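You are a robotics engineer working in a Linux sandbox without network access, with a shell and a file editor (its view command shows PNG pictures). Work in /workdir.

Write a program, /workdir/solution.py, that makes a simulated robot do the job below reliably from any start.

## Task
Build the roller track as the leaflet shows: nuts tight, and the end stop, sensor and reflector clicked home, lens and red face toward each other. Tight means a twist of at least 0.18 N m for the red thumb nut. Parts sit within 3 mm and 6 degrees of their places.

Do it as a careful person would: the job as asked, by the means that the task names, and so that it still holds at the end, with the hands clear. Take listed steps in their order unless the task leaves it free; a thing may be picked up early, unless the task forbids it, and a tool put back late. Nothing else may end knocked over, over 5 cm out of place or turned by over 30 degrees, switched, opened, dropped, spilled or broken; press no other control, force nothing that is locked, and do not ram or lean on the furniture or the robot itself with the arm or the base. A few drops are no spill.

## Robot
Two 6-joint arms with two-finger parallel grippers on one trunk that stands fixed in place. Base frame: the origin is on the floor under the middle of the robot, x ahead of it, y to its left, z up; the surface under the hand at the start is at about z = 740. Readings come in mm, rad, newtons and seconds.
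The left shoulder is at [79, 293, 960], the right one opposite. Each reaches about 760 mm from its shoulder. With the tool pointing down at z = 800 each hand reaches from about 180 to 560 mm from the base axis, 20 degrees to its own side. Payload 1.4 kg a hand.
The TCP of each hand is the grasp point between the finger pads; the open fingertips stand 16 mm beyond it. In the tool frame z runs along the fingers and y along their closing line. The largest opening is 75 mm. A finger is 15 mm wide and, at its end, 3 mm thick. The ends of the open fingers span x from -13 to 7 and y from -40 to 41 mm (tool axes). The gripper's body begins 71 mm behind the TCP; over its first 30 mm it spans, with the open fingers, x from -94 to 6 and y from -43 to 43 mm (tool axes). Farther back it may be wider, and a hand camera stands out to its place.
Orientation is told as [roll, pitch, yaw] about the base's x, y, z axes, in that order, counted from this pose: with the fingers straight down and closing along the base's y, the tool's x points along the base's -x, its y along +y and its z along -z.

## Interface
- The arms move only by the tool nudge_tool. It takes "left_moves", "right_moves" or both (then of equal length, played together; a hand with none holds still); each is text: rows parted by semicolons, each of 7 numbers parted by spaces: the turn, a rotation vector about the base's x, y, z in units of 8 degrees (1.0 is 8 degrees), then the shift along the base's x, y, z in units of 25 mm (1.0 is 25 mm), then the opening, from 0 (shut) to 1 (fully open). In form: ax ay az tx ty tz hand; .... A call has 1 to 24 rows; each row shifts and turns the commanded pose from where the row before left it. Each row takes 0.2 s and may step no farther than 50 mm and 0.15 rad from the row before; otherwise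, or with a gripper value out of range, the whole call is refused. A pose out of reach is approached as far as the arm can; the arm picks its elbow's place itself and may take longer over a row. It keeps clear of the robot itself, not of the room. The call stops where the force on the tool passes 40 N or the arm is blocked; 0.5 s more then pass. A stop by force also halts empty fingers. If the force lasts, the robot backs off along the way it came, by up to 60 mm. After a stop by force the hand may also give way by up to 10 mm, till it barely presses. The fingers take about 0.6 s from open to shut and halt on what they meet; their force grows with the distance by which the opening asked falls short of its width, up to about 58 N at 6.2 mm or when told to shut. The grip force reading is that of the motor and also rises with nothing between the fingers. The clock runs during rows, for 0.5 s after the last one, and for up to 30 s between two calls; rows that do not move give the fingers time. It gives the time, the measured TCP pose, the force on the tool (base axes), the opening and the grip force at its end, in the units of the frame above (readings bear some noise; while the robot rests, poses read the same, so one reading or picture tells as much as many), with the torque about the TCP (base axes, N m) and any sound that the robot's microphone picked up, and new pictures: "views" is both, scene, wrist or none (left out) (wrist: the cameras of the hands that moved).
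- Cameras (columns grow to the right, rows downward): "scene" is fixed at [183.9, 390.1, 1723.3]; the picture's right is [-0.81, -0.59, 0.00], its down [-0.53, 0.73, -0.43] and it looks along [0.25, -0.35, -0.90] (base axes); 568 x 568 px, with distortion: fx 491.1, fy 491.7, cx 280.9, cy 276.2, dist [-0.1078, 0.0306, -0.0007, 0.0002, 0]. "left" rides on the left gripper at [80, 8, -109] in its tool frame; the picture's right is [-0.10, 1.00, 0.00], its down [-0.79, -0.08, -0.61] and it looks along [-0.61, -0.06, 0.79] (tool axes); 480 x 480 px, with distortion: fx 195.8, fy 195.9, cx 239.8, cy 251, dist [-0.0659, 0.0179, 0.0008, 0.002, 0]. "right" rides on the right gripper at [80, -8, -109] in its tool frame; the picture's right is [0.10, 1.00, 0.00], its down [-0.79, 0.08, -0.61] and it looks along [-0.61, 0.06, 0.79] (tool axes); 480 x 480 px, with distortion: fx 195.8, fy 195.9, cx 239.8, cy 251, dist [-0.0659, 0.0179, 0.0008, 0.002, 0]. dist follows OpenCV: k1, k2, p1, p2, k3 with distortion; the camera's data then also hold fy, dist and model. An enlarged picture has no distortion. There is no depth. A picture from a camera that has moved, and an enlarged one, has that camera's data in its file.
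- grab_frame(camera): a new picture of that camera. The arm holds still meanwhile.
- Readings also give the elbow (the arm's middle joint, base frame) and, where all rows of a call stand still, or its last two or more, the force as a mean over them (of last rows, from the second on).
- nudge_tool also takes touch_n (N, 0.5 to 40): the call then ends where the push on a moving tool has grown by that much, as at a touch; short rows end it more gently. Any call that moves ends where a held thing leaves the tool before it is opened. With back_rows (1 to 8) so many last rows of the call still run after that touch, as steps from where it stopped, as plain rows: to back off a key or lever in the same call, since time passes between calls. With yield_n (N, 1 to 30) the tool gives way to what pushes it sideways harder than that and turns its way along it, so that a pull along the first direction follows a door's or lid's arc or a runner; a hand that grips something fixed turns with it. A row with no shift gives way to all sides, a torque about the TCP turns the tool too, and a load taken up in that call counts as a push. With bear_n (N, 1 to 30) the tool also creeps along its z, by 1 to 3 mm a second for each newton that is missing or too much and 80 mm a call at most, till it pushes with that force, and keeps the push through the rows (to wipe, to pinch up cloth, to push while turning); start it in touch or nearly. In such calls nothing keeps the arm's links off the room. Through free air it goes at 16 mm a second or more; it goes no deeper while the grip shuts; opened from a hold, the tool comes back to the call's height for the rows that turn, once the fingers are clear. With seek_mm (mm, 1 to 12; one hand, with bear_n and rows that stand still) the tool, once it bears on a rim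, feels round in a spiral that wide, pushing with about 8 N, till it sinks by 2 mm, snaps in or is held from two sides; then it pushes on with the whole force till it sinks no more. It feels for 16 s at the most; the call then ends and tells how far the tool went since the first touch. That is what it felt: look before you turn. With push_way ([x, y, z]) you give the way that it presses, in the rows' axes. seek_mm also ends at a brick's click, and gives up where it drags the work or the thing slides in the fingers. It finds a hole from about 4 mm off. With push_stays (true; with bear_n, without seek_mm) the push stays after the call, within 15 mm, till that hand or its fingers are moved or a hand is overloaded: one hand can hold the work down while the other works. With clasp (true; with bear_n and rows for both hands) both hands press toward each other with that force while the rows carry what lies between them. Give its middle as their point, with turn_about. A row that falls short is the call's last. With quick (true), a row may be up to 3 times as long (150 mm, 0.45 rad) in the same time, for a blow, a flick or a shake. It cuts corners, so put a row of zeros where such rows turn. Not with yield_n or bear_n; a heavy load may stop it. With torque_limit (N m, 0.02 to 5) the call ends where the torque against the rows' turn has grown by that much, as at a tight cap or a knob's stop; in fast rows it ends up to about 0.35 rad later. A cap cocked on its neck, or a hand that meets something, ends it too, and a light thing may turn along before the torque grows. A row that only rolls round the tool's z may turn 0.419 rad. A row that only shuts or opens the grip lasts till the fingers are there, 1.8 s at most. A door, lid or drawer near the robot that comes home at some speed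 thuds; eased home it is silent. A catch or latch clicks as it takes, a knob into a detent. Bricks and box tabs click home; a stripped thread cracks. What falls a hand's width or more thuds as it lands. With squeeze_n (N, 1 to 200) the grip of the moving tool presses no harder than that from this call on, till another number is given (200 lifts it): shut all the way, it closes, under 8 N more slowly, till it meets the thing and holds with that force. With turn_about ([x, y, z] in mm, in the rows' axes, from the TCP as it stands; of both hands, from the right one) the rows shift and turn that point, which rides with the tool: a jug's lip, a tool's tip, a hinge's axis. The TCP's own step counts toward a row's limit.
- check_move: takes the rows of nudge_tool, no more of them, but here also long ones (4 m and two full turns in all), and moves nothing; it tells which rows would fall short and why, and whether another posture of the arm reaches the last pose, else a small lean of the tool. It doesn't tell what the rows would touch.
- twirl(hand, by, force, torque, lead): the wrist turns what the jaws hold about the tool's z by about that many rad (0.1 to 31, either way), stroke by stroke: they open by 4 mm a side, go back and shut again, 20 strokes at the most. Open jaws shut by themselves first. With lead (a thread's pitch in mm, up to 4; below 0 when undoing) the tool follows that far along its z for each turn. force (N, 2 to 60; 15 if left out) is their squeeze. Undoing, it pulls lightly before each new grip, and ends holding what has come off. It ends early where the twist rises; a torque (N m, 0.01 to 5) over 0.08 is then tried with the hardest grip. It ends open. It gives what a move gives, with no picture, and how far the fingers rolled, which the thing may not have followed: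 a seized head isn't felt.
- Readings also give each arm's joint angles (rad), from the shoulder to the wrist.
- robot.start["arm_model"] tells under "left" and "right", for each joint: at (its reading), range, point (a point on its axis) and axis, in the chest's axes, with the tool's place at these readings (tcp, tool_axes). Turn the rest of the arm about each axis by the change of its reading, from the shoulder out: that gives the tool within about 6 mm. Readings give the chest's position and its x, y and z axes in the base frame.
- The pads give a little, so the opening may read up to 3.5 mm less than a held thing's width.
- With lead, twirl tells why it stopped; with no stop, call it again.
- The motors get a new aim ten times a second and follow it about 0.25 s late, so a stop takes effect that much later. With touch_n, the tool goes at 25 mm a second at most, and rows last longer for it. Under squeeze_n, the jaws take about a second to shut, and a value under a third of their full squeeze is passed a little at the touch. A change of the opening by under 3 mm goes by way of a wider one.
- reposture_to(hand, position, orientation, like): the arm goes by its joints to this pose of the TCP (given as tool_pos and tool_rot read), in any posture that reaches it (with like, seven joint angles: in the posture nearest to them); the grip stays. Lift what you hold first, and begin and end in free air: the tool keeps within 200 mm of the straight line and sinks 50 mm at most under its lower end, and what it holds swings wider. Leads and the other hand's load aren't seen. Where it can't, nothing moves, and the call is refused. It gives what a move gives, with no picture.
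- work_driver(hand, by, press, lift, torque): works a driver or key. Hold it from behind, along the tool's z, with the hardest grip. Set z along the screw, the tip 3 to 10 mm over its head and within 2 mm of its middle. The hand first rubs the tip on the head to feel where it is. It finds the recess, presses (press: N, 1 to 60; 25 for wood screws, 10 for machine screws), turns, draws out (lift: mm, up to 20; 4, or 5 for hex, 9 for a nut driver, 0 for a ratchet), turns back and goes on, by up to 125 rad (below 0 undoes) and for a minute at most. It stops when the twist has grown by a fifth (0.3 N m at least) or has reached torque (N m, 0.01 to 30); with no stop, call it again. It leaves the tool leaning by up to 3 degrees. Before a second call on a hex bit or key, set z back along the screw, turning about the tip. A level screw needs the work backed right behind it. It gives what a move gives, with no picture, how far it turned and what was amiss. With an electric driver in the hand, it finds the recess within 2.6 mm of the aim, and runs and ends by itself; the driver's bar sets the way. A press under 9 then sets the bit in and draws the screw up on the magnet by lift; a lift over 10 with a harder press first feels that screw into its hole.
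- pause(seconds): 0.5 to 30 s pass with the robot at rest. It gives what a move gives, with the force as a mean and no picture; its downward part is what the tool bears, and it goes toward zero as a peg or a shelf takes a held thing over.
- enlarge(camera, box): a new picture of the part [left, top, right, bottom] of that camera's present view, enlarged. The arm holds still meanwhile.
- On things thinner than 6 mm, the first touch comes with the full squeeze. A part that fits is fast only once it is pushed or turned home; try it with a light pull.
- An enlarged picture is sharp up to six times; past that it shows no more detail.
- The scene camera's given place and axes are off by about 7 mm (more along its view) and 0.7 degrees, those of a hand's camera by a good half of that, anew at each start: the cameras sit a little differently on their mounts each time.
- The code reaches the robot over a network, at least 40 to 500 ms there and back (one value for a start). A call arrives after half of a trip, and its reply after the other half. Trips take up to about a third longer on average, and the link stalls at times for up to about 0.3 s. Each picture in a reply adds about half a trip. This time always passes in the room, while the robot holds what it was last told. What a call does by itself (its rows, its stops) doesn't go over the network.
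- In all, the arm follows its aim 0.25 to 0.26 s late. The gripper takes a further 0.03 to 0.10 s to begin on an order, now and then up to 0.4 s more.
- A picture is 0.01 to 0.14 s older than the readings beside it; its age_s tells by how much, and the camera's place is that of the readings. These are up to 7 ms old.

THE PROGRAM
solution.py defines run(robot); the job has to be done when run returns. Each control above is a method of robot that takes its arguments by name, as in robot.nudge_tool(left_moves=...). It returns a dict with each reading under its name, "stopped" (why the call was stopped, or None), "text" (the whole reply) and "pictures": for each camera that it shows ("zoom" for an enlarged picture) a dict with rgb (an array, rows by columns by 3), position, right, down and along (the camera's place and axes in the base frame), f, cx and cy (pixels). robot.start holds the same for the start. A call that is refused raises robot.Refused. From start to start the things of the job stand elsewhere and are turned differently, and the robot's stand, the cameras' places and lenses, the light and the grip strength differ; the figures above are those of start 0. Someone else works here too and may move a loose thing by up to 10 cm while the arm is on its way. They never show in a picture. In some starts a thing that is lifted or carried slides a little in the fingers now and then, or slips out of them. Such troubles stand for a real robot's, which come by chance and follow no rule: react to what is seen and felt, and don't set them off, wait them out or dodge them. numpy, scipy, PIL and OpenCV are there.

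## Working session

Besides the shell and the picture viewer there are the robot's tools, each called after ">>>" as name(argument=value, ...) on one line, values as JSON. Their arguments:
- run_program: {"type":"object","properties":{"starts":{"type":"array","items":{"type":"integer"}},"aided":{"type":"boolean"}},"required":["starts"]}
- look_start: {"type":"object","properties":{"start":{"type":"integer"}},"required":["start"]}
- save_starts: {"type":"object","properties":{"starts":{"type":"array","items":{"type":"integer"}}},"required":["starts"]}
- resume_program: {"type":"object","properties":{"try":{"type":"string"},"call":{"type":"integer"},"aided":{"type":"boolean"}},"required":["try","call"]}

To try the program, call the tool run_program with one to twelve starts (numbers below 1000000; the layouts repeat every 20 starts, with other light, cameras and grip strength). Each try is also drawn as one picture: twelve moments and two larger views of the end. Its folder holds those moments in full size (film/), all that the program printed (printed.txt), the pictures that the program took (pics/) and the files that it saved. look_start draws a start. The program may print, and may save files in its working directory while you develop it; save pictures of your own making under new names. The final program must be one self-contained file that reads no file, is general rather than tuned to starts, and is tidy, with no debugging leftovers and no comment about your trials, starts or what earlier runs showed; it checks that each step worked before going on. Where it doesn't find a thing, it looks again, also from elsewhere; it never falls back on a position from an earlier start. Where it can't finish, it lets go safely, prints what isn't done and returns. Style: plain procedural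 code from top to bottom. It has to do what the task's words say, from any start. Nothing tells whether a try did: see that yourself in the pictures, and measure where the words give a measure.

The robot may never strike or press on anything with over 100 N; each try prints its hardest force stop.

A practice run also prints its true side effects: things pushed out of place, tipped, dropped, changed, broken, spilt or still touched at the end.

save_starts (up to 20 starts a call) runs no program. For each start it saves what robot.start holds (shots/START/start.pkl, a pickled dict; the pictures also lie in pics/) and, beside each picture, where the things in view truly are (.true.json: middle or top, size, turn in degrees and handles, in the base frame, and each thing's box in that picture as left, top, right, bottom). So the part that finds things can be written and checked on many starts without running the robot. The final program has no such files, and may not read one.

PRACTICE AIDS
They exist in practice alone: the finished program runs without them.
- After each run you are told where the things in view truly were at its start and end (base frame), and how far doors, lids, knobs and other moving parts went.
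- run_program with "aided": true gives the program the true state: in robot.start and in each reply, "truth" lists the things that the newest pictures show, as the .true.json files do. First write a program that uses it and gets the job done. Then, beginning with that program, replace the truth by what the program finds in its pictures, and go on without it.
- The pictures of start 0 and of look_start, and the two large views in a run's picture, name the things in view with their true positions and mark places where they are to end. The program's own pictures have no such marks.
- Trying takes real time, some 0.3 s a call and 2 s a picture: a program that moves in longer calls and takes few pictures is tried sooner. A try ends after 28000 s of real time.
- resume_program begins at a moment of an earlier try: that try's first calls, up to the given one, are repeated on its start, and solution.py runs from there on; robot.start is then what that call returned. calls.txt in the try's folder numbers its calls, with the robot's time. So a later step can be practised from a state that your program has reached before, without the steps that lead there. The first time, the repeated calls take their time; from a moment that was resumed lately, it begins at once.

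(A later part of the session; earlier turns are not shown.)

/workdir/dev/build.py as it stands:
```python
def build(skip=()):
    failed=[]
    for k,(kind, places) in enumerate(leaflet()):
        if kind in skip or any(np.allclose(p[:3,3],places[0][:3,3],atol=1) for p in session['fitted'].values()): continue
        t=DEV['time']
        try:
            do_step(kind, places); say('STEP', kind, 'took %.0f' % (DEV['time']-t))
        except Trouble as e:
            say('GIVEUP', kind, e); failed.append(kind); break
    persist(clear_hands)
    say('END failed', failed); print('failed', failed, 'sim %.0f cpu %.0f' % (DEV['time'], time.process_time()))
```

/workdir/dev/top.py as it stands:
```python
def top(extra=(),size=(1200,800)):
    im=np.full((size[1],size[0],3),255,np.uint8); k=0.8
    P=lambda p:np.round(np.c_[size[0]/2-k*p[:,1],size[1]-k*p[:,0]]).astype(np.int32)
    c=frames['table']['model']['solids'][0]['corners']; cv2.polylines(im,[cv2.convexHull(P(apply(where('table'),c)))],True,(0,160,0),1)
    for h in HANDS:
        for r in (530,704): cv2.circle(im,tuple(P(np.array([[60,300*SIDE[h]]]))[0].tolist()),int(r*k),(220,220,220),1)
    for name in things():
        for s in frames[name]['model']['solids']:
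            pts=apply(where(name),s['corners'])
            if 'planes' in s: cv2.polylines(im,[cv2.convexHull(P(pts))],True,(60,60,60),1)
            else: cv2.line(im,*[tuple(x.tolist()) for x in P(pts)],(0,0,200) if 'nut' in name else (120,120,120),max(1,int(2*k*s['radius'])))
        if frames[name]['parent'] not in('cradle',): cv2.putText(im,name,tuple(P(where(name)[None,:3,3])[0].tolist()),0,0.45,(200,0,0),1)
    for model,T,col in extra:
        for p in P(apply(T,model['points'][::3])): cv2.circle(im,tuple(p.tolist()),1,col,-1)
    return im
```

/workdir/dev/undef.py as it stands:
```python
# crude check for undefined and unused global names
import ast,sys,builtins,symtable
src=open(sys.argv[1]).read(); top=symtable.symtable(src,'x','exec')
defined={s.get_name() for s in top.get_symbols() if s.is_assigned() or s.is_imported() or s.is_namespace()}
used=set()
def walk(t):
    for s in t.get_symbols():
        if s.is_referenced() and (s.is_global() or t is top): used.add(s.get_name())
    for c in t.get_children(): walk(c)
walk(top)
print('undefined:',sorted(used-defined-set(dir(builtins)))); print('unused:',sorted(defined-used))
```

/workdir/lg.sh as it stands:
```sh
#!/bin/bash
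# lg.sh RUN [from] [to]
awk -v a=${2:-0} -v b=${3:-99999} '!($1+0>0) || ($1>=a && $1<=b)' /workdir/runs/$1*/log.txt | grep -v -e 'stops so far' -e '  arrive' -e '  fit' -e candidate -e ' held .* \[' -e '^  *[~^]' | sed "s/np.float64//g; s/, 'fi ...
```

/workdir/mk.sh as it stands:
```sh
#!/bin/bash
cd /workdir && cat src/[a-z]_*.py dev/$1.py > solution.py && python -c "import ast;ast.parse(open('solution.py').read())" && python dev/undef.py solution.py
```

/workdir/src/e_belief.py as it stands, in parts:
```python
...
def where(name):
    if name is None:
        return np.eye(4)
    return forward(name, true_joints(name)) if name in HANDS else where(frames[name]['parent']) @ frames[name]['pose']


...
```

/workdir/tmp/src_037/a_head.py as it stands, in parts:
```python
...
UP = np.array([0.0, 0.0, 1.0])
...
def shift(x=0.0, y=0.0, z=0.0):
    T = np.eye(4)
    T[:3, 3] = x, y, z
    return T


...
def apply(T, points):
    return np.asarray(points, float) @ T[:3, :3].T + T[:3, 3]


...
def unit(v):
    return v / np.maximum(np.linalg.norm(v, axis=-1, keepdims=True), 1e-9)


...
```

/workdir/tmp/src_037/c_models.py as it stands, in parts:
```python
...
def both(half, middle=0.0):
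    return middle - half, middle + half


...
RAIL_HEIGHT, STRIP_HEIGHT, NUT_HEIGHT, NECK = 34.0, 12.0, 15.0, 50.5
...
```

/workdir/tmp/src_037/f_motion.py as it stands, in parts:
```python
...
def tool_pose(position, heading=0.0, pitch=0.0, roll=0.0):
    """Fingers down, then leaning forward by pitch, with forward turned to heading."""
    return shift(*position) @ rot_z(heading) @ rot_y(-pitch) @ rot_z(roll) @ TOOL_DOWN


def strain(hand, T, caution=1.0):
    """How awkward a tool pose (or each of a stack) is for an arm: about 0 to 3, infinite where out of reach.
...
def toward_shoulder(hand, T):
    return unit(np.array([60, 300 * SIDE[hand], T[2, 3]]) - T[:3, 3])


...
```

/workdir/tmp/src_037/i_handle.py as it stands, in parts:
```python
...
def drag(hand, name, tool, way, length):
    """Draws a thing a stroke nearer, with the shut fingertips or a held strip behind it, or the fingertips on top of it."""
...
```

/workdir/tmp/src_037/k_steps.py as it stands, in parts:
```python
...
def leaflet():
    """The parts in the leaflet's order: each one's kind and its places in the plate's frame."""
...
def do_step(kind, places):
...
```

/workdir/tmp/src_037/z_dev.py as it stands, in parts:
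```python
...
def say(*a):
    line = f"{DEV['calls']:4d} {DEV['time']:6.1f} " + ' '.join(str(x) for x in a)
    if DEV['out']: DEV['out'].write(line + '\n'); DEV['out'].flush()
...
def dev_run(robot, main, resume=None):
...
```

>>> resume_program(try="038_start127", call=132)

```text
start 127: the program ran to its end; ended at 360 s after 87 calls; force stops 0; side effects: none; picture: runs/040_start127/film.png
truly, at the start (base frame, mm): notched rail middle [500.0, 407.0, 757.0], turned 8.0 degrees; guide strip middle [648.0, -468.0, 746.0], turned -93.0 degrees; notched rail middle [810.0, 236.0, 757.0], turned -92.0 degrees; guide strip middle [693.0, -475.0, 746.0], turned -91.0 degrees; steel roller middle [504.0, 231.0, 760.0], turned -88.0 degrees; steel roller middle [501.0, 303.0, 760.0], turned -88.0 degrees; steel roller middle [509.0, 88.0, 760.0], turned -88.0 degrees; steel roller middle [505.0, 195.0, 760.0], turned -88.0 degrees; orange roller middle [508.0, 123.0, 760.0], turned -88.0 degrees; steel roller middle [506.0, 160.0, 760.0], turned -88.0 degrees; orange roller middle [502.0, 267.0, 760.0], turned -88.0 degrees; red thumb nut middle [783.0, -470.0, 747.0], turned 27.0 degrees; red thumb nut middle [459.0, -390.0, 747.0], turned 68.0 degrees; red thumb nut middle [378.0, -319.0, 747.0], turned -141.0 degrees; red thumb nut middle [757.0, -418.0, 747.0], turned -14.0 degrees; end stop middle [531.0, -528.0, 776.0], turned -103.0 degrees
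truly, at the end (base frame, mm): notched rail middle [485.0, -133.0, 769.0], turned -90.0 degrees; guide strip middle [648.0, -468.0, 746.0], turned -93.0 degrees; notched rail middle [361.0, -132.0, 769.0], turned -91.0 degrees; guide strip middle [693.0, -475.0, 746.0], turned -91.0 degrees; steel roller middle [504.0, 231.0, 760.0], turned -88.0 degrees; steel roller middle [501.0, 303.0, 760.0], turned -88.0 degrees; steel roller middle [509.0, 88.0, 760.0], turned -88.0 degrees; steel roller middle [505.0, 195.0, 760.0], turned -88.0 degrees; orange roller middle [508.0, 123.0, 760.0], turned -88.0 degrees; steel roller middle [506.0, 160.0, 760.0], turned -88.0 degrees; orange roller middle [502.0, 267.0, 760.0], turned -88.0 degrees; red thumb nut middle [783.0, -470.0, 747.0], turned 27.0 degrees; red thumb nut middle [459.0, -390.0, 747.0], turned 68.0 degrees; red thumb nut middle [373.0, -395.0, 747.0], turned 26.0 degrees; red thumb nut middle [757.0, -418.0, 747.0], turned -14.0 degrees; end stop middle [531.0, -528.0, 776.0], turned -103.0 degrees
real 119 s sim 360 cpu 30 troubles 0
```

```bash
cd /workdir && W=200 ./lg.sh 040_start127 | head -50; (for o in -; do timeout 500 python dev/t97.py $o 7 11 18 0 10 2>&1 | tail -40; done)
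```

```text
 132    0.0 LOADED /workdir/runs/038_start127/ck/132.pkl 0.0022348308146524776
 132    0.0 drag left rail 2 [795.23, 227.42, 740.29] [-0.46, 0.89, 0.0] 80 68.0 0.47
 139  218.4 touch rail 2 [-2.23, -0.91, -5.31, -0.0, 0.02, -0.0] [-7.8, 1.1, 8.1]
 148  236.9 CALL reposture_to {hand: left, position: [639.5504107389985, 259.531241341105, 957.8594524034877], like: [0.06005595888821564, 0.6986926125707552, 0.0, 1.1182531451919144, 0.67050840719258
 151  242.0 guess rail 2 0.411803463297512 8 [825.39, 227.98, 8.39] [0.0, -0.99, 0.17] 0.5676793248945148 [820.01, 227.85, 16.47] [0.0, -1.0, -0.08]
 151  242.0 guess rail 2 0.411803463297512 8 [794.83, 231.58, 10.43] [-0.0, 1.0, -0.06] 0.7743240542028375 [784.7, 228.69, 12.68] [0.0, 0.98, 0.2]
 151  242.0 guess rail 2 0.411803463297512 8 [799.72, 227.41, 34.93] [0.0, 0.14, -0.99] 0.7292139018051388 [801.35, 228.02, 32.45] [0.0, -0.02, -1.0]
 151  242.0 guess rail 2 0.411803463297512 8 [803.47, 238.18, 1.46] [0.0, -0.16, 0.99] 1.0085852387936662 [801.65, 228.22, -2.22] [0.0, 0.02, 1.0]
 151  242.0 FOUND rail 2 True [800.61, 228.09, 740.22] [0.0, 0.0, 1.0]
 151  242.0 dragged rail 2 68.04058322410853 [800.61, 228.09, 740.22] 84.76698659197079
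 151  242.0 STATE [800.61 228.09 740.22] [0. 0. 1.]
 151  242.0 drag left rail 2 [800.61, 228.09, 740.22] [-0.43, 0.9, 0.0] 80 71.0 1.33
 156  263.0 touch rail 2 [-0.64, 0.45, -6.21, -0.01, 0.01, 0.01] [-7.0, 1.0, 7.0]
 160  270.1 dragged rail 2 76.28648711108114 [776.9, 297.26, 740.39] 85.89138472763538
 160  270.1 take left rail 2 {pitch: 60, width: 25.8, opening: 28.400000000000002, loose: 28.400000000000002} [776.9, 297.26, 740.39] 0.79
 168  289.7 miss rail 2 [1.26, 0.41, 0.63, -0.0, 0.0, 0.0]
 169  290.9 width rail 2 24.8
 171  293.1 park rail 2 [650.0, 340.0, 740.45] 150.0 [0.0, 0.0, 1.0]
 176  303.1 landed rail 2 [0.65, 0.23, -0.21, 0.0, 0.0, -0.0]
 180  307.4 take left rail 2 {pitch: 30, width: 16, opening: 28, loose: 28} [652.48, 340.32, 740.53] 0.21
 190  323.8 miss rail 2 [0.14, -0.23, 0.25, 0.0, 0.01, -0.01]
 191  325.0 width rail 2 15.6
 197  334.3 lookout right [244.92, -226.85, 978.35] [-0.37, -0.64, 0.67]
 200  340.3 DAZZLED [False, True]
 200  340.3 CHECKPOINT rail 2 held resume at 198
 203  342.8 line rail 2 62.0 [[-0.08, 0.37, -4.98], [-0.03, -0.66, -0.26]]
 206  345.6 pressed rail 2 [[-0.51, -0.23, 46.99], [-0.5, -1.15, 49.03]] 0
 209  348.3 home rail 2 0 [[-0.45, -1.12, 27.38], [-0.45, -1.22, 27.67]]
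 212  351.2 home rail 2 0 [[-0.13, -0.65, 4.62], [-0.13, -0.59, 5.73]]
 215  354.0 home rail 2 0 [[0.69, 0.01, 0.39], [0.69, 0.04, 0.25]]
 219  360.1 FITTED rail 2 True [[0.26, 0.22, 0.06], [0.26, 0.2, -0.15]]
 219  360.1 CHECKPOINT rail 2 fitted resume at 218
 219  360.1 END
L 7 - moves 67 108 s plate [ 404. -139.]  4
      GATHER reflector:r20/0.0 park(470,-340,0)r20/0.0; strip 2:drag60@29/1.8; strip 2:r10/1.1LEAN13 park(550,-200,0)r10/0.1; strip 2:r25/0.2 nut 3:rake45@25/0.2; park(670,-340,0)r25/0.1; nut 3:r47/1.2 park(430,-560,0)r47/0.1; strip 2:r25/0.1 nut 4:rake45@25/1.3; nut 4:rake45@25/0.9; park(650,-400,0)r25/0.1; strip 2:r30/0.1 park(630,-380,0)r30/0.3; strip 2:r45/0.2 nut 4:rake44@45/0.2; park(630,-380,0)r45/0.2;[307, 392, 452, 667]
L 11 - moves 47 52 s plate [441.  20.]  2
L 18 - moves 47 48 s plate [442.  14.]  0
L 0 - moves 43 29 s plate [414. -89.]  0
L 10 - moves 57 64 s plate [441.  16.]  0
      GATHER stop:r10/0.0 park(370,-340,0)r10/0.0; strip 2:drag40@23/0.0; strip 2:r10/0.2LEAN7 park(550,-480,0)r10/0.0; strip 2:r40/0.1 nut 4:rake45@40/0.2; park(570,-500,0)r40/0.0; nut 3:r47/0.8 park(610,-120,0)r47/0.2; strip 2:r50/0.2 nut 4:rake80@50/0.4; park(610,-480,0)r50/0.1;[365, 471, 579, 666]
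```

```bash
cd /workdir && cat dev/build.py > dev/s8.py; cat >> dev/s8.py <<'E'
def main(robot):
    name, hand = 'rail 2', 'left'
    pose = where(name)
    inward, across = toward_shoulder(hand, pose), unit(np.cross(UP, pose[:3, 0]))
    across *= np.sign(across @ inward)
    tip = apply(pose, (16, 0, RAIL_HEIGHT + 2)) - 11 * across
    opts = [tool_pose(tip, np.degrees(np.arctan2(-inward[1], -inward[0])), 71, roll) @ shift(0, 0, -16) for roll in both(90)]
    tool = min(opts, key=lambda T: strain(hand, T))
    drag(hand, name, tool, across, 32)
    say('STATE', where(name)[:3, 3], where(name)[2, :3])
    kind, places = leaflet()[1]
    do_step(kind, places)
def run(robot): dev_run(robot, main, True)
E
./mk.sh s8
```

```text
undefined: []
unused: ['build', 'run', 'sigmas_of']
```

>>> resume_program(try="038_start127", call=132)

```text
start 127: the program ran to its end; ended at 312 s after 68 calls; force stops 0; side effects: none; picture: runs/041_start127/film.png
truly, at the start (base frame, mm): notched rail middle [500.0, 407.0, 757.0], turned 8.0 degrees; guide strip middle [648.0, -468.0, 746.0], turned -93.0 degrees; notched rail middle [810.0, 236.0, 757.0], turned -92.0 degrees; guide strip middle [693.0, -475.0, 746.0], turned -91.0 degrees; steel roller middle [504.0, 231.0, 760.0], turned -88.0 degrees; steel roller middle [501.0, 303.0, 760.0], turned -88.0 degrees; steel roller middle [509.0, 88.0, 760.0], turned -88.0 degrees; steel roller middle [505.0, 195.0, 760.0], turned -88.0 degrees; orange roller middle [508.0, 123.0, 760.0], turned -88.0 degrees; steel roller middle [506.0, 160.0, 760.0], turned -88.0 degrees; orange roller middle [502.0, 267.0, 760.0], turned -88.0 degrees; red thumb nut middle [783.0, -470.0, 747.0], turned 27.0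 degrees; red thumb nut middle [459.0, -390.0, 747.0], turned 68.0 degrees; red thumb nut middle [378.0, -319.0, 747.0], turned -141.0 degrees; red thumb nut middle [757.0, -418.0, 747.0], turned -14.0 degrees; end stop middle [531.0, -528.0, 776.0], turned -103.0 degrees
truly, at the end (base frame, mm): notched rail middle [485.0, -133.0, 769.0], turned -90.0 degrees; guide strip middle [648.0, -468.0, 746.0], turned -93.0 degrees; notched rail middle [360.0, -131.0, 769.0], turned -90.0 degrees; guide strip middle [693.0, -475.0, 746.0], turned -91.0 degrees; steel roller middle [504.0, 231.0, 760.0], turned -88.0 degrees; steel roller middle [501.0, 303.0, 760.0], turned -88.0 degrees; steel roller middle [509.0, 88.0, 760.0], turned -88.0 degrees; steel roller middle [505.0, 195.0, 760.0], turned -88.0 degrees; orange roller middle [508.0, 123.0, 760.0], turned -88.0 degrees; steel roller middle [506.0, 160.0, 760.0], turned -88.0 degrees; orange roller middle [502.0, 267.0, 760.0], turned -88.0 degrees; red thumb nut middle [783.0, -470.0, 747.0], turned 27.0 degrees; red thumb nut middle [459.0, -390.0, 747.0], turned 68.0 degrees; red thumb nut middle [373.0, -395.0, 747.0], turned 26.0 degrees; red thumb nut middle [757.0, -418.0, 747.0], turned -14.0 degrees; end stop middle [531.0, -528.0, 776.0], turned -103.0 degrees
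real 100 s sim 312 cpu 17 troubles 0
```

```bash
cd /workdir && W=200 ./lg.sh 041_start127 | grep -v guess | head -70
```

```text
 132    0.0 LOADED /workdir/runs/038_start127/ck/132.pkl 0.0022348308146524776
 132    0.0 drag left rail 2 [795.23, 227.42, 740.29] [-1.0, 0.06, 0.0] 32 71.0 0.69
 138  218.6 touch rail 2 [-1.72, -0.34, -4.98, 0.0, 0.01, 0.0] [-6.1, 1.1, 7.3]
 142  225.1 CALL reposture_to {hand: left, position: [761.8432062493141, 250.1104525096226, 838.4898221547431], like: [0.14980916494722363, 1.2201451314520342, 0.0, 1.203494490383361, -0.5720847249750
 143  225.1 dragged rail 2 29.661746726480366 [770.61, 229.74, 740.09] 93.49230548416648
 143  225.1 STATE [770.61 229.74 740.09] [-0.  0.  1.]
 143  225.1 take left rail 2 {pitch: 60, width: 25.8, opening: 28.400000000000002, loose: 28.400000000000002} [770.61, 229.74, 740.09] 0.66
 153  247.8 miss rail 2 [-0.64, -0.28, -0.18, 0.01, 0.01, 0.01]
 154  249.1 width rail 2 24.8
 156  252.0 CALL reposture_to {hand: left, position: [775.2299638785378, 244.3312785144768, 843.2396711766017], like: [0.10557953232007211, 1.268576936814763, 0.0, 0.7654346775996601, -0.0331143241743
 157  252.0 park rail 2 [670.0, 340.0, 740.15] 150.0 [0.0, 0.0, 1.0]
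 161  260.7 landed rail 2 [1.0, -1.4, 4.48, -0.0, -0.0, -0.01]
 165  265.0 take left rail 2 {pitch: 40, width: 16, opening: 28, loose: 28} [672.52, 339.62, 740.18] 0.13
 170  275.4 miss rail 2 [0.34, -0.01, -0.27, -0.0, 0.0, -0.0]
 171  276.6 width rail 2 15.6
 177  285.3 lookout right [257.66, -205.91, 994.11] [-0.32, -0.56, 0.77]
 180  291.2 DAZZLED [False, True]
 180  291.2 CHECKPOINT rail 2 held resume at 178
 184  294.6 line rail 2 62.0 [[0.56, -0.72, -1.9], [0.56, -0.33, -0.38]]
 187  297.6 pressed rail 2 [[-0.89, -0.53, 46.7], [-0.89, -1.48, 47.11]] 0
 190  300.4 home rail 2 0 [[-0.63, -1.27, 26.44], [-0.62, -1.23, 27.87]]
 193  303.3 home rail 2 0 [[-0.83, -1.08, 8.3], [-0.83, -0.94, 9.4]]
 196  306.1 home rail 2 0 [[-0.38, -0.91, 0.46], [-0.38, -1.01, 0.38]]
 200  312.1 FITTED rail 2 True [[-0.44, -0.64, -0.08], [-0.44, -0.79, 0.19]]
 200  312.1 CHECKPOINT rail 2 fitted resume at 199
 200  312.1 END
```

```bash
cd /workdir && sed -i 's/ - 11 \* across/ - 0 * across/; s/drag(hand, name, tool, across, 32)/drag(hand, name, tool, across, 24)/; s/, 71, roll/, 68, roll/' dev/s8.py && ./mk.sh s8
```

```text
undefined: []
unused: ['build', 'run', 'sigmas_of']
```

>>> resume_program(try="038_start127", call=132)

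```text
start 127: the program ran to its end; ended at 327 s after 78 calls; force stops 0; side effects: none; picture: runs/042_start127/film.png
truly, at the start (base frame, mm): notched rail middle [500.0, 407.0, 757.0], turned 8.0 degrees; guide strip middle [648.0, -468.0, 746.0], turned -93.0 degrees; notched rail middle [810.0, 236.0, 757.0], turned -92.0 degrees; guide strip middle [693.0, -475.0, 746.0], turned -91.0 degrees; steel roller middle [504.0, 231.0, 760.0], turned -88.0 degrees; steel roller middle [501.0, 303.0, 760.0], turned -88.0 degrees; steel roller middle [509.0, 88.0, 760.0], turned -88.0 degrees; steel roller middle [505.0, 195.0, 760.0], turned -88.0 degrees; orange roller middle [508.0, 123.0, 760.0], turned -88.0 degrees; steel roller middle [506.0, 160.0, 760.0], turned -88.0 degrees; orange roller middle [502.0, 267.0, 760.0], turned -88.0 degrees; red thumb nut middle [783.0, -470.0, 747.0], turned 27.0 degrees; red thumb nut middle [459.0, -390.0, 747.0], turned 68.0 degrees; red thumb nut middle [378.0, -319.0, 747.0], turned -141.0 degrees; red thumb nut middle [757.0, -418.0, 747.0], turned -14.0 degrees; end stop middle [531.0, -528.0, 776.0], turned -103.0 degrees
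truly, at the end (base frame, mm): notched rail middle [485.0, -133.0, 769.0], turned -90.0 degrees; guide strip middle [648.0, -468.0, 746.0], turned -93.0 degrees; notched rail middle [361.0, -132.0, 769.0], turned -91.0 degrees; guide strip middle [693.0, -475.0, 746.0], turned -91.0 degrees; steel roller middle [503.0, 231.0, 760.0], turned -88.0 degrees; steel roller middle [500.0, 303.0, 760.0], turned -88.0 degrees; steel roller middle [509.0, 88.0, 760.0], turned -88.0 degrees; steel roller middle [504.0, 195.0, 760.0], turned -88.0 degrees; orange roller middle [507.0, 123.0, 760.0], turned -88.0 degrees; steel roller middle [506.0, 160.0, 760.0], turned -88.0 degrees; orange roller middle [501.0, 267.0, 760.0], turned -88.0 degrees; red thumb nut middle [783.0, -470.0, 747.0], turned 27.0 degrees; red thumb nut middle [459.0, -390.0, 747.0], turned 68.0 degrees; red thumb nut middle [373.0, -395.0, 747.0], turned 26.0 degrees; red thumb nut middle [757.0, -418.0, 747.0], turned -14.0 degrees; end stop middle [531.0, -528.0, 776.0], turned -103.0 degrees
real 129 s sim 326 cpu 17 troubles 0
```

```bash
cd /workdir && W=200 ./lg.sh 042_start127 | grep -v guess | head -70
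```

```text
 132    0.0 LOADED /workdir/runs/038_start127/ck/132.pkl 0.0022348308146524776
 132    0.0 drag left rail 2 [795.23, 227.42, 740.29] [-1.0, 0.06, 0.0] 24 68.0 0.3
 138  218.1 touch rail 2 [-1.19, -0.88, -5.1, -0.01, 0.01, 0.0] [-1.7, 0.8, 5.8]
 142  223.2 dragged rail 2 34.12476303954064 [795.05, 228.12, 740.35] 86.59159559025781
 142  223.2 STATE [795.05 228.12 740.35] [-0.  0.  1.]
 142  223.2 drag left rail 2 [795.05, 228.12, 740.35] [-0.45, 0.89, -0.0] 80 68.0 0.95
 149  233.8 touch rail 2 [-2.02, 1.18, -5.7, -0.0, 0.01, 0.01] [-7.0, 1.4, 6.8]
 153  240.8 dragged rail 2 77.77635737537904 [768.97, 296.51, 740.3] 87.65095529199306
 153  240.8 take left rail 2 {pitch: 60, width: 25.8, opening: 28.400000000000002, loose: 28.400000000000002} [768.97, 296.51, 740.3] 0.46
 159  257.6 miss rail 2 [-0.13, 0.64, -0.72, 0.0, 0.01, 0.0]
 160  258.8 width rail 2 24.8
 162  260.9 park rail 2 [670.0, 340.0, 740.37] 150.0 [0.0, 0.0, 1.0]
 166  269.9 landed rail 2 [1.48, -0.81, 0.24, -0.0, 0.0, -0.01]
 170  274.2 take left rail 2 {pitch: 40, width: 16, opening: 28, loose: 28} [670.69, 340.26, 740.4] 0.13
 179  288.3 miss rail 2 [-0.02, -1.51, 2.52, 0.02, -0.03, 0.0]
 180  289.5 width rail 2 15.6
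 185  297.4 lookout right [257.32, -205.54, 994.48] [-0.32, -0.56, 0.77]
 188  303.6 DAZZLED [False, True]
 188  303.6 CHECKPOINT rail 2 held resume at 186
 194  309.1 line rail 2 62.0 [[0.04, 1.24, -2.44], [0.05, -0.32, -1.69]]
 197  312.0 pressed rail 2 [[-0.63, -1.27, 46.51], [-0.63, -1.46, 47.6]] 0
 200  314.9 home rail 2 0 [[-0.54, -0.97, 27.6], [-0.54, -0.48, 27.54]]
 203  317.8 home rail 2 0 [[-0.59, -1.28, 5.28], [-0.59, -1.35, 6.65]]
 206  320.5 home rail 2 0 [[0.63, -0.39, 0.21], [0.63, 0.13, 0.21]]
 210  326.3 FITTED rail 2 True [[0.41, -0.26, -0.3], [0.41, 0.28, 0.17]]
 210  326.3 CHECKPOINT rail 2 fitted resume at 209
 210  326.3 END
```

```bash
cd /workdir && cat src/f_motion.py; sed -n 136,156p runs/038_start127/calls.txt | cut -c1-150
```

```text
# ---------------------------------------------------------------- moving

STICTION = np.array([5, 14, 10, 7, 8, 8]) * 1e-3
STIFFNESS = np.array([80, 80, 80, 10, 10, 10]) * 1e3
SCATTER = np.array([25, 40, 40, 30, 25, 30]) * 1e-4
JOINT_STEP = np.array([0.09, 0.08, 0.09, 0.12, 0.12, 0.4])
TRAVEL_HEIGHT = 125.0


class Trouble(Exception):
    """A step did not work out."""


def tool_pose(position, heading=0.0, pitch=0.0, roll=0.0):
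    """Fingers down, then leaning forward by pitch, with forward turned to heading."""
    return shift(*position) @ rot_z(heading) @ rot_y(-pitch) @ rot_z(roll) @ TOOL_DOWN


def strain(hand, T, caution=1.0):
    """How awkward a tool pose (or each of a stack) is for an arm: about 0 to 3, infinite where out of reach.

    An arm with a sagging wrist tends to swing when it is nearly straight; such a pose is the last resort."""
    q = joints_for(hand, T) - arms[hand]['offsets']
    base, elbow, yaw = q[..., 0], q[..., 2], q[..., 4]
    calm = 0.45 + 0.25 * caution * ramp(arms[hand]['offsets'][3], 0.03, 0.075)
    spare = np.minimum(q - JOINT_LOW, JOINT_HIGH - q)[..., [1, 3, 4, 5]].min(-1)
    off_trunk = T[..., 0, 3] - 190 * T[..., 0, 2] - 235 + 0.6 * np.maximum(T[..., 2, 3] - 790, 0)
    cost = 2 * ramp(elbow, 1.1, calm) ** 2 + 60 * np.maximum(calm - elbow, 0) + ramp(elbow, 2.2, 2.8) + ramp(spare, 0.3, 0.06)
    cost = cost + 0.3 * np.abs(yaw - np.pi / 2) + ramp(base, 0.7, 1.25) + ramp(off_trunk, 35, 0)
    return np.where((elbow < 0.45) | (elbow > 2.8) | (spare < 0.06) | (np.abs(base) > 1.25) | (off_trunk < 0), np.inf, cost)


def toward_shoulder(hand, T):
    return unit(np.array([60, 300 * SIDE[hand], T[2, 3]]) - T[:3, 3])


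def raised(hand, T, height):
    """The tool pose T lifted, and drawn in, leant or rolled back as far as the arm's reach demands."""
    back, unroll = toward_shoulder(hand, T), SIDE[hand] * np.sign(joints_for(hand, T)[5])
    for step in range(30):
        for lean, roll in ((0, 0), (step, 0), (step, step)):
            pose = nudged(T, np.r_[height * UP + 5 * step * back, 0.01 * lean * np.cross(UP, back)]) @ rot_z(roll * unroll)
            if strain(hand, pose) < 2.6 + 0.05 * step:
                return pose
    return shift(*height * (UP + back)) @ T


def line(hand, start, goal):
    """Joint angles along a straight line of the tool."""
    d = gap(goal, start)
    count = int(np.linalg.norm(d[:3]) / 8 + np.linalg.norm(d[3:]) / 0.05) + 1
    return [joints_for(hand, nudged(start, d * k / count)) for k in range(1, count + 1)]


def paced(hand, path, speed, rate):
    """The path from the present joints on, cut into rows that the arm can follow; speed and rate are in mm and rad a row."""
    corners = np.array([true_joints(hand), *path])
    fine = np.vstack([np.linspace(a, b, int(np.abs(b - a).max() / 0.03) + 1, endpoint=False)
                      for a, b in zip(corners, corners[1:])] + [corners[-1]])
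    poses = [forward(hand, q) for q in fine]
    steps = np.array([gap(b, a) for a, b in zip(poses, poses[1:])])
    slow = np.where(fine[1:, 2] < 0.9, 0.6, 1)
    cost = np.max([np.linalg.norm(steps[:, :3], axis=1) / speed, np.linalg.norm(steps[:, 3:], axis=1) / rate,
                   np.abs(np.diff(fine, axis=0) / JOINT_STEP).max(1) / slow], axis=0)
    clock = np.r_[0, np.cumsum(cost + 1e-9)]
    count = int(clock[-1]) + 1 + (clock[-1] > 0.5) + (clock[-1] > 3)
    shares = np.minimum(np.minimum(np.arange(1, count + 1) * 0.5, np.arange(count, 0, -1) * 0.4), 1)
    times = np.cumsum(shares) / shares.sum() * clock[-1]
    return np.stack([np.interp(times, clock, fine[:, j]) for j in range(6)], 1)


def weight_lead(hand, q):
    return arms[hand]['weight'] * jacobian(hand, q)[1][2] / STIFFNESS


def aims_for(hand, rows, push):
    """The commands that take the true joints through these rows, against stiction and backlash, and build up a push."""
    arm, aims = arms[hand], []
    moved_to, aim = true_joints(hand), arm['aim'] - arm['push']
    for k, q in enumerate(rows, 1):
        moving = np.abs(q - moved_to) > 0.0006
        arm['way'] = np.where(moving, np.sign(q - moved_to), 0 if arm['loaded'] else arm['way'])
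        fresh = q - arm['offsets'] - arm['wobble'] + arm['sag'] + weight_lead(hand, q)
        fresh += np.where(moving, arm['way'] * (arm['stick'] + arm['backlash']), arm['play'] * arm['backlash'])
        aim = np.where(moving | arm['loaded'], fresh, aim)
        moved_to, arm['loaded'] = np.where(moving, q, moved_to), False
        aims.append(aim + arm['push'] + (push - arm['push']) * k / len(rows))
    arm['push'] = push
    return aims


def rows_for(hand, aims, opening=None, quick=False):
    arm, rows = arms[hand], []
    opening = arm['opening'] if opening is None else opening
    for aim in aims:
        aim = np.clip(aim, JOINT_LOW + [0, 0, 0.12, 0, 0, 0], JOINT_HIGH)
        d = gap(forward(hand, aim), forward(hand, arm['aim']))
        parts = int(max(np.linalg.norm(d[:3]) / 49, np.linalg.norm(d[3:]) / (0.44 if quick else 0.148))) + 1
        rows += [np.r_[np.degrees(d[3:]) / 8 / parts, d[:3] / 25 / parts, opening / 75]] * parts
        arm['aim'] = aim
    return rows


def lose_aim(hand):
    """The robot has shifted its command by itself, to about where the tool is."""
    arms[hand].update(aim=arms[hand]['read'], push=np.zeros(6), astray=True)


def restate_aim(hand):
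    """Gives the command outright, which rows cannot do."""
    q = arms[hand]['aim']
    T = forward(hand, q) @ TOOL_DOWN
    try:
        reply = take_readings(session['robot'].reposture_to(hand=hand, position=T[:3, 3].tolist(), like=np.insert(q, 2, 0).tolist(),
                                                            orientation=Rotation.from_matrix(T[:3, :3]).as_euler('xyz').tolist()))
    except session['robot'].Refused:
        return
    arms[hand]['astray'] = False
    if reply['stopped']:
        lose_aim(hand)


def take_back(hand, rows):
    """These rows were not played after all."""
    T = forward(hand, arms[hand]['aim'])
    for row in rows[::-1]:
        T = nudged(T, -np.r_[25 * row[3:6], np.radians(8 * row[:3])])
    arms[hand].update(aim=joints_for(hand, T), astray=True, loaded=True)


def has_slipped_out(hand):
    return arms[hand]['holds'] and arms[hand]['width'] < arms[hand]['grip']['width'] - 5.5


def play(rows, **options):
    """Sends rows for one hand or both."""
    count = max(len(r) for r in rows.values())
    rows = {hand: r + [np.r_[np.zeros(6), r[-1][6]]] * (count - len(r)) for hand, r in rows.items()}
    for first in range(0, count, 24):
        texts = {hand + '_moves': ';'.join(' '.join(f'{v:.5f}' for v in row) for row in r[first:first + 24])
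                 for hand, r in rows.items()}
        try:
            reply = take_readings(session['robot'].nudge_tool(**texts, **options))
        except session['robot'].Refused as refusal:
            for hand in rows:
                take_back(hand, rows[hand][first:])
            raise Trouble(f'a move was refused: {refusal}') from None
        short = re.search(r'out of reach.*?row (\d+)', reply['text'])
        for hand in rows:
            arms[hand]['opening'] = 75 * rows[hand][0][6]
            if reply['stopped']:
                lose_aim(hand)
            elif short:
                take_back(hand, rows[hand][first + int(short[1]) - 1:])
        if short or reply['stopped']:
            raise Trouble('the arm did not get there: ' + (reply['stopped'] or short[0]))
        if any(has_slipped_out(hand) for hand in HANDS):
            raise Trouble('a part has slipped out')


def learn_lag(hand, before, goal):
    """Learns from an arrival in free air how far each joint stays behind its command."""
    arm = arms[hand]
    if arm['astray'] or np.linalg.norm(gap(where(hand), forward(hand, goal)).reshape(2, 3), axis=1) @ (1, 100) > 9:
        arm.update(aim=arm['aim'] - arm['sag'], sag=np.zeros(6))
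        restate_aim(hand)
        return
    short = np.clip(goal - true_joints(hand), -0.015, 0.015) * (np.abs(goal - before) > 0.0006)
    arm['sag'] = np.clip(arm['sag'] + (0.25 + 0.4 * ramp(np.abs(goal - before).sum(), 0.1, 1)) * short, -0.02, 0.02)
    arm['stick'] = np.clip(arm['stick'] + 0.15 * short * arm['way'], 0.3 * STICTION, 2.5 * STICTION)


def follow(paths, speed=36, opening=None, pushes=None, rate=0.11):
    """Takes hands along joint paths.  Where they touch something, pushes gives what each joint is to lead by."""
    rows, before, quick = {}, {}, rate > 0.14
    for hand, path in paths.items():
        before[hand] = true_joints(hand)
        aims = aims_for(hand, paced(hand, path, speed, rate), pushes[hand] if pushes else np.zeros(6))
        rows[hand] = rows_for(hand, aims + aims[-1:], opening, quick)
        arms[hand]['loaded'] = bool(pushes)
    play(rows, **({'quick': True} if quick else {}))
    for hand, path in paths.items():
        note('arrive', hand, before[hand], path[-1], pushes)
        if not pushes:
            learn_lag(hand, before[hand], path[-1])


def push_for(hand, force, point=None):
    """What the joints have to lead by for the tool to push with this force at a point."""
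    T, J = jacobian(hand, true_joints(hand))
    lever = np.zeros(3) if point is None else point - T[:3, 3]
    return J.T @ np.r_[force, np.cross(lever, force)] / STIFFNESS


def slide(hand, goal, speed=12, force=None, point=None):
    follow({hand: line(hand, where(hand), goal)}, speed, pushes=None if force is None else {hand: push_for(hand, force, point)})


def settle(hand, goal, points, tolerance, upright=0.4, tries=4):
    """Brings points that ride on the tool to where the tool pose goal has them.  Tells whether they are there.

    A joint that breaks loose overshoots a little, so as few joints are moved as will do."""
    weights = np.r_[1, 1, upright, 25, 25, 25]
    for attempt in range(tries + 1):
        q = true_joints(hand)
        T, J = jacobian(hand, q)
        misses = np.array([weights * gap(goal @ shift(*point), T @ shift(*point)) for point in points])
        close = np.linalg.norm(misses, axis=1).max() < tolerance
        if close or attempt == tries:
            return close
        slopes, best = np.vstack([weights[:, None] * carried(J, T, T @ shift(*point)) for point in points]), np.inf
        for chosen in list(product((0, 1), repeat=6))[1:]:
            A = slopes * chosen
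            step = np.linalg.solve(A.T @ A + 100 * np.eye(6), A.T @ misses.ravel())
            expected = np.sum((misses.ravel() - A @ step) ** 2) + np.sum((A * SCATTER) ** 2)
            if expected < best and np.abs(step) @ chosen > 0.0007:
                best, aim = expected, q + step
        follow({hand: [aim]}, 12)


def relax(hands):
    follow({hand: [true_joints(hand)] for hand in hands}, pushes={hand: np.zeros(6) for hand in hands})


def set_fingers(openings, **options):
    play({hand: rows_for(hand, [arms[hand]['aim']] * 2, opening) for hand, opening in openings.items()}, **options)


def out_of(T, length):
    """The tool pose T drawn upward in the plane of the pads."""
    return shift(*length * unit(UP - T[2, 1] * T[:3, 1])) @ T


def lacking_height(hand, T):
    """By how much the hand, or what it holds, is too low to travel at the tool pose T."""
    name, lowest = arms[hand]['holds'], where('table')[2, 3] + hand_height(T, 40) - 2
    if name:
        lowest = min(lowest, apply(T @ relative(name, hand), frames[name]['model']['points'])[:, 2].min())
    return max(0, TABLE + TRAVEL_HEIGHT - lowest)


def route(hand, goal):
    """A path to a tool pose: straight if that is close by, else up, across and down."""
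    now = where(hand)
    d = gap(goal, now)
    if np.linalg.norm(d[:2]) < 25 and np.abs(joints_for(hand, goal) - true_joints(hand))[4:].max() < 0.25:
        return line(hand, now, goal)
    start, end = (raised(hand, T, lacking_height(hand, T)) for T in (now, goal))
    across = np.linspace(joints_for(hand, start), joints_for(hand, end), 9)[1:]
    for q in across[:-1]:    # where the hand would hang lower than at the ends, the shoulder lifts it
        T = forward(hand, q)
        q[1] -= lacking_height(hand, T) / reach_of(hand, T[:3, 3])
    return line(hand, now, start) + list(across) + line(hand, end, goal)


def rest_pose(hand):
    return tool_pose((300, 450 * SIDE[hand], 960), 20 * SIDE[hand], 10)


def stand_aside(hand):
    if np.linalg.norm(gap(rest_pose(hand), where(hand))[:3]) > 40:
        follow({hand: route(hand, rest_pose(hand))})


def other(hand):
    return HANDS[hand == 'left']


def skeleton(hand, q):
    """Points along an arm and through its hand."""
    T, joints = chain(hand, q)[:2]
    corners = np.vstack([joints[2:5], apply(T, [(-44, 0, -90), (0, 0, 0), (80, 0, -109)])])
    return np.vstack([np.linspace(a, b, 7) for a, b in zip(corners, corners[1:])])


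def travel(hand, goal, opening=None):
    stand_aside(other(hand))
    follow({hand: route(hand, goal)}, opening=opening)


def reach_of(hand, point):
    return np.hypot(point[0] - 60, point[1] - 300 * SIDE[hand])


def reach_to(point):
    return min(reach_of(hand, point) for hand in HANDS)


def camera_poses(hand, target, dips, distances):
    """Places of a hand's camera, and its tool poses in free air, from which the target shows above the fingertips."""
    poses = np.array([tool_pose(target - distance * (rot_z(heading) @ rot_y(dip))[:3, 0], heading, 90 - dip, roll)
                      for heading in range(0, 360, 15) for dip in dips for distance in distances for roll in (0, 45, -45)])
    eyes, poses = poses[:, :3, 3], poses @ rot_y(12) @ shift(-80, 0, 109)
    usable = (poses[:, 2, 3] > TABLE + TRAVEL_HEIGHT + 18) & (eyes[:, 0] > 200) & (strain(hand, poses) < 1.5)
    return eyes[usable], poses[usable]


def viewpoints(target, count):
    """The nearer hand, and tool poses from which it looks down on the target from different sides."""
    hand = min(HANDS, key=lambda hand: reach_of(hand, target) + 200 * bool(arms[hand]['holds']))
    eyes, poses = camera_poses(hand, target, (30, 38, 46, 55, 65, 78), (290, 350, 430, 520))
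    ways, apart, chosen = unit(eyes - target), 0.7, []
    merits = ways[:, 2] - np.linalg.norm(eyes - target, axis=1) / 900 - 0.2 * strain(hand, poses)
    merits += np.random.default_rng(session['views']).uniform(0, 0.15, len(poses))    # a second look comes from elsewhere
    for _ in range(count if len(poses) else 0):
        chosen.append(np.argmax(merits + 1.5 * apart))
        apart = np.minimum(apart, np.linalg.norm(ways - ways[chosen[-1]], axis=1))
    return hand, poses[chosen]


136 213.3 s grab_frame
137 215.1 s nudge_tool
138 215.2 s grab_frame
139 217.4 s nudge_tool
140 221.0 s nudge_tool
141 222.1 s nudge_tool
142 224.1 s nudge_tool
143 224.2 s grab_frame
144 230.1 s nudge_tool
145 232.5 s nudge_tool
146 232.7 s grab_frame
147 238.4 s nudge_tool
148 239.3 s nudge_tool
149 240.1 s reposture_to
150 240.2 s grab_frame
151 242.9 s nudge_tool
152 243.1 s grab_frame
153 256.9 s nudge_tool
154 257.0 s grab_frame
155 262.8 s nudge_tool
156 263.6 s nudge_tool
```

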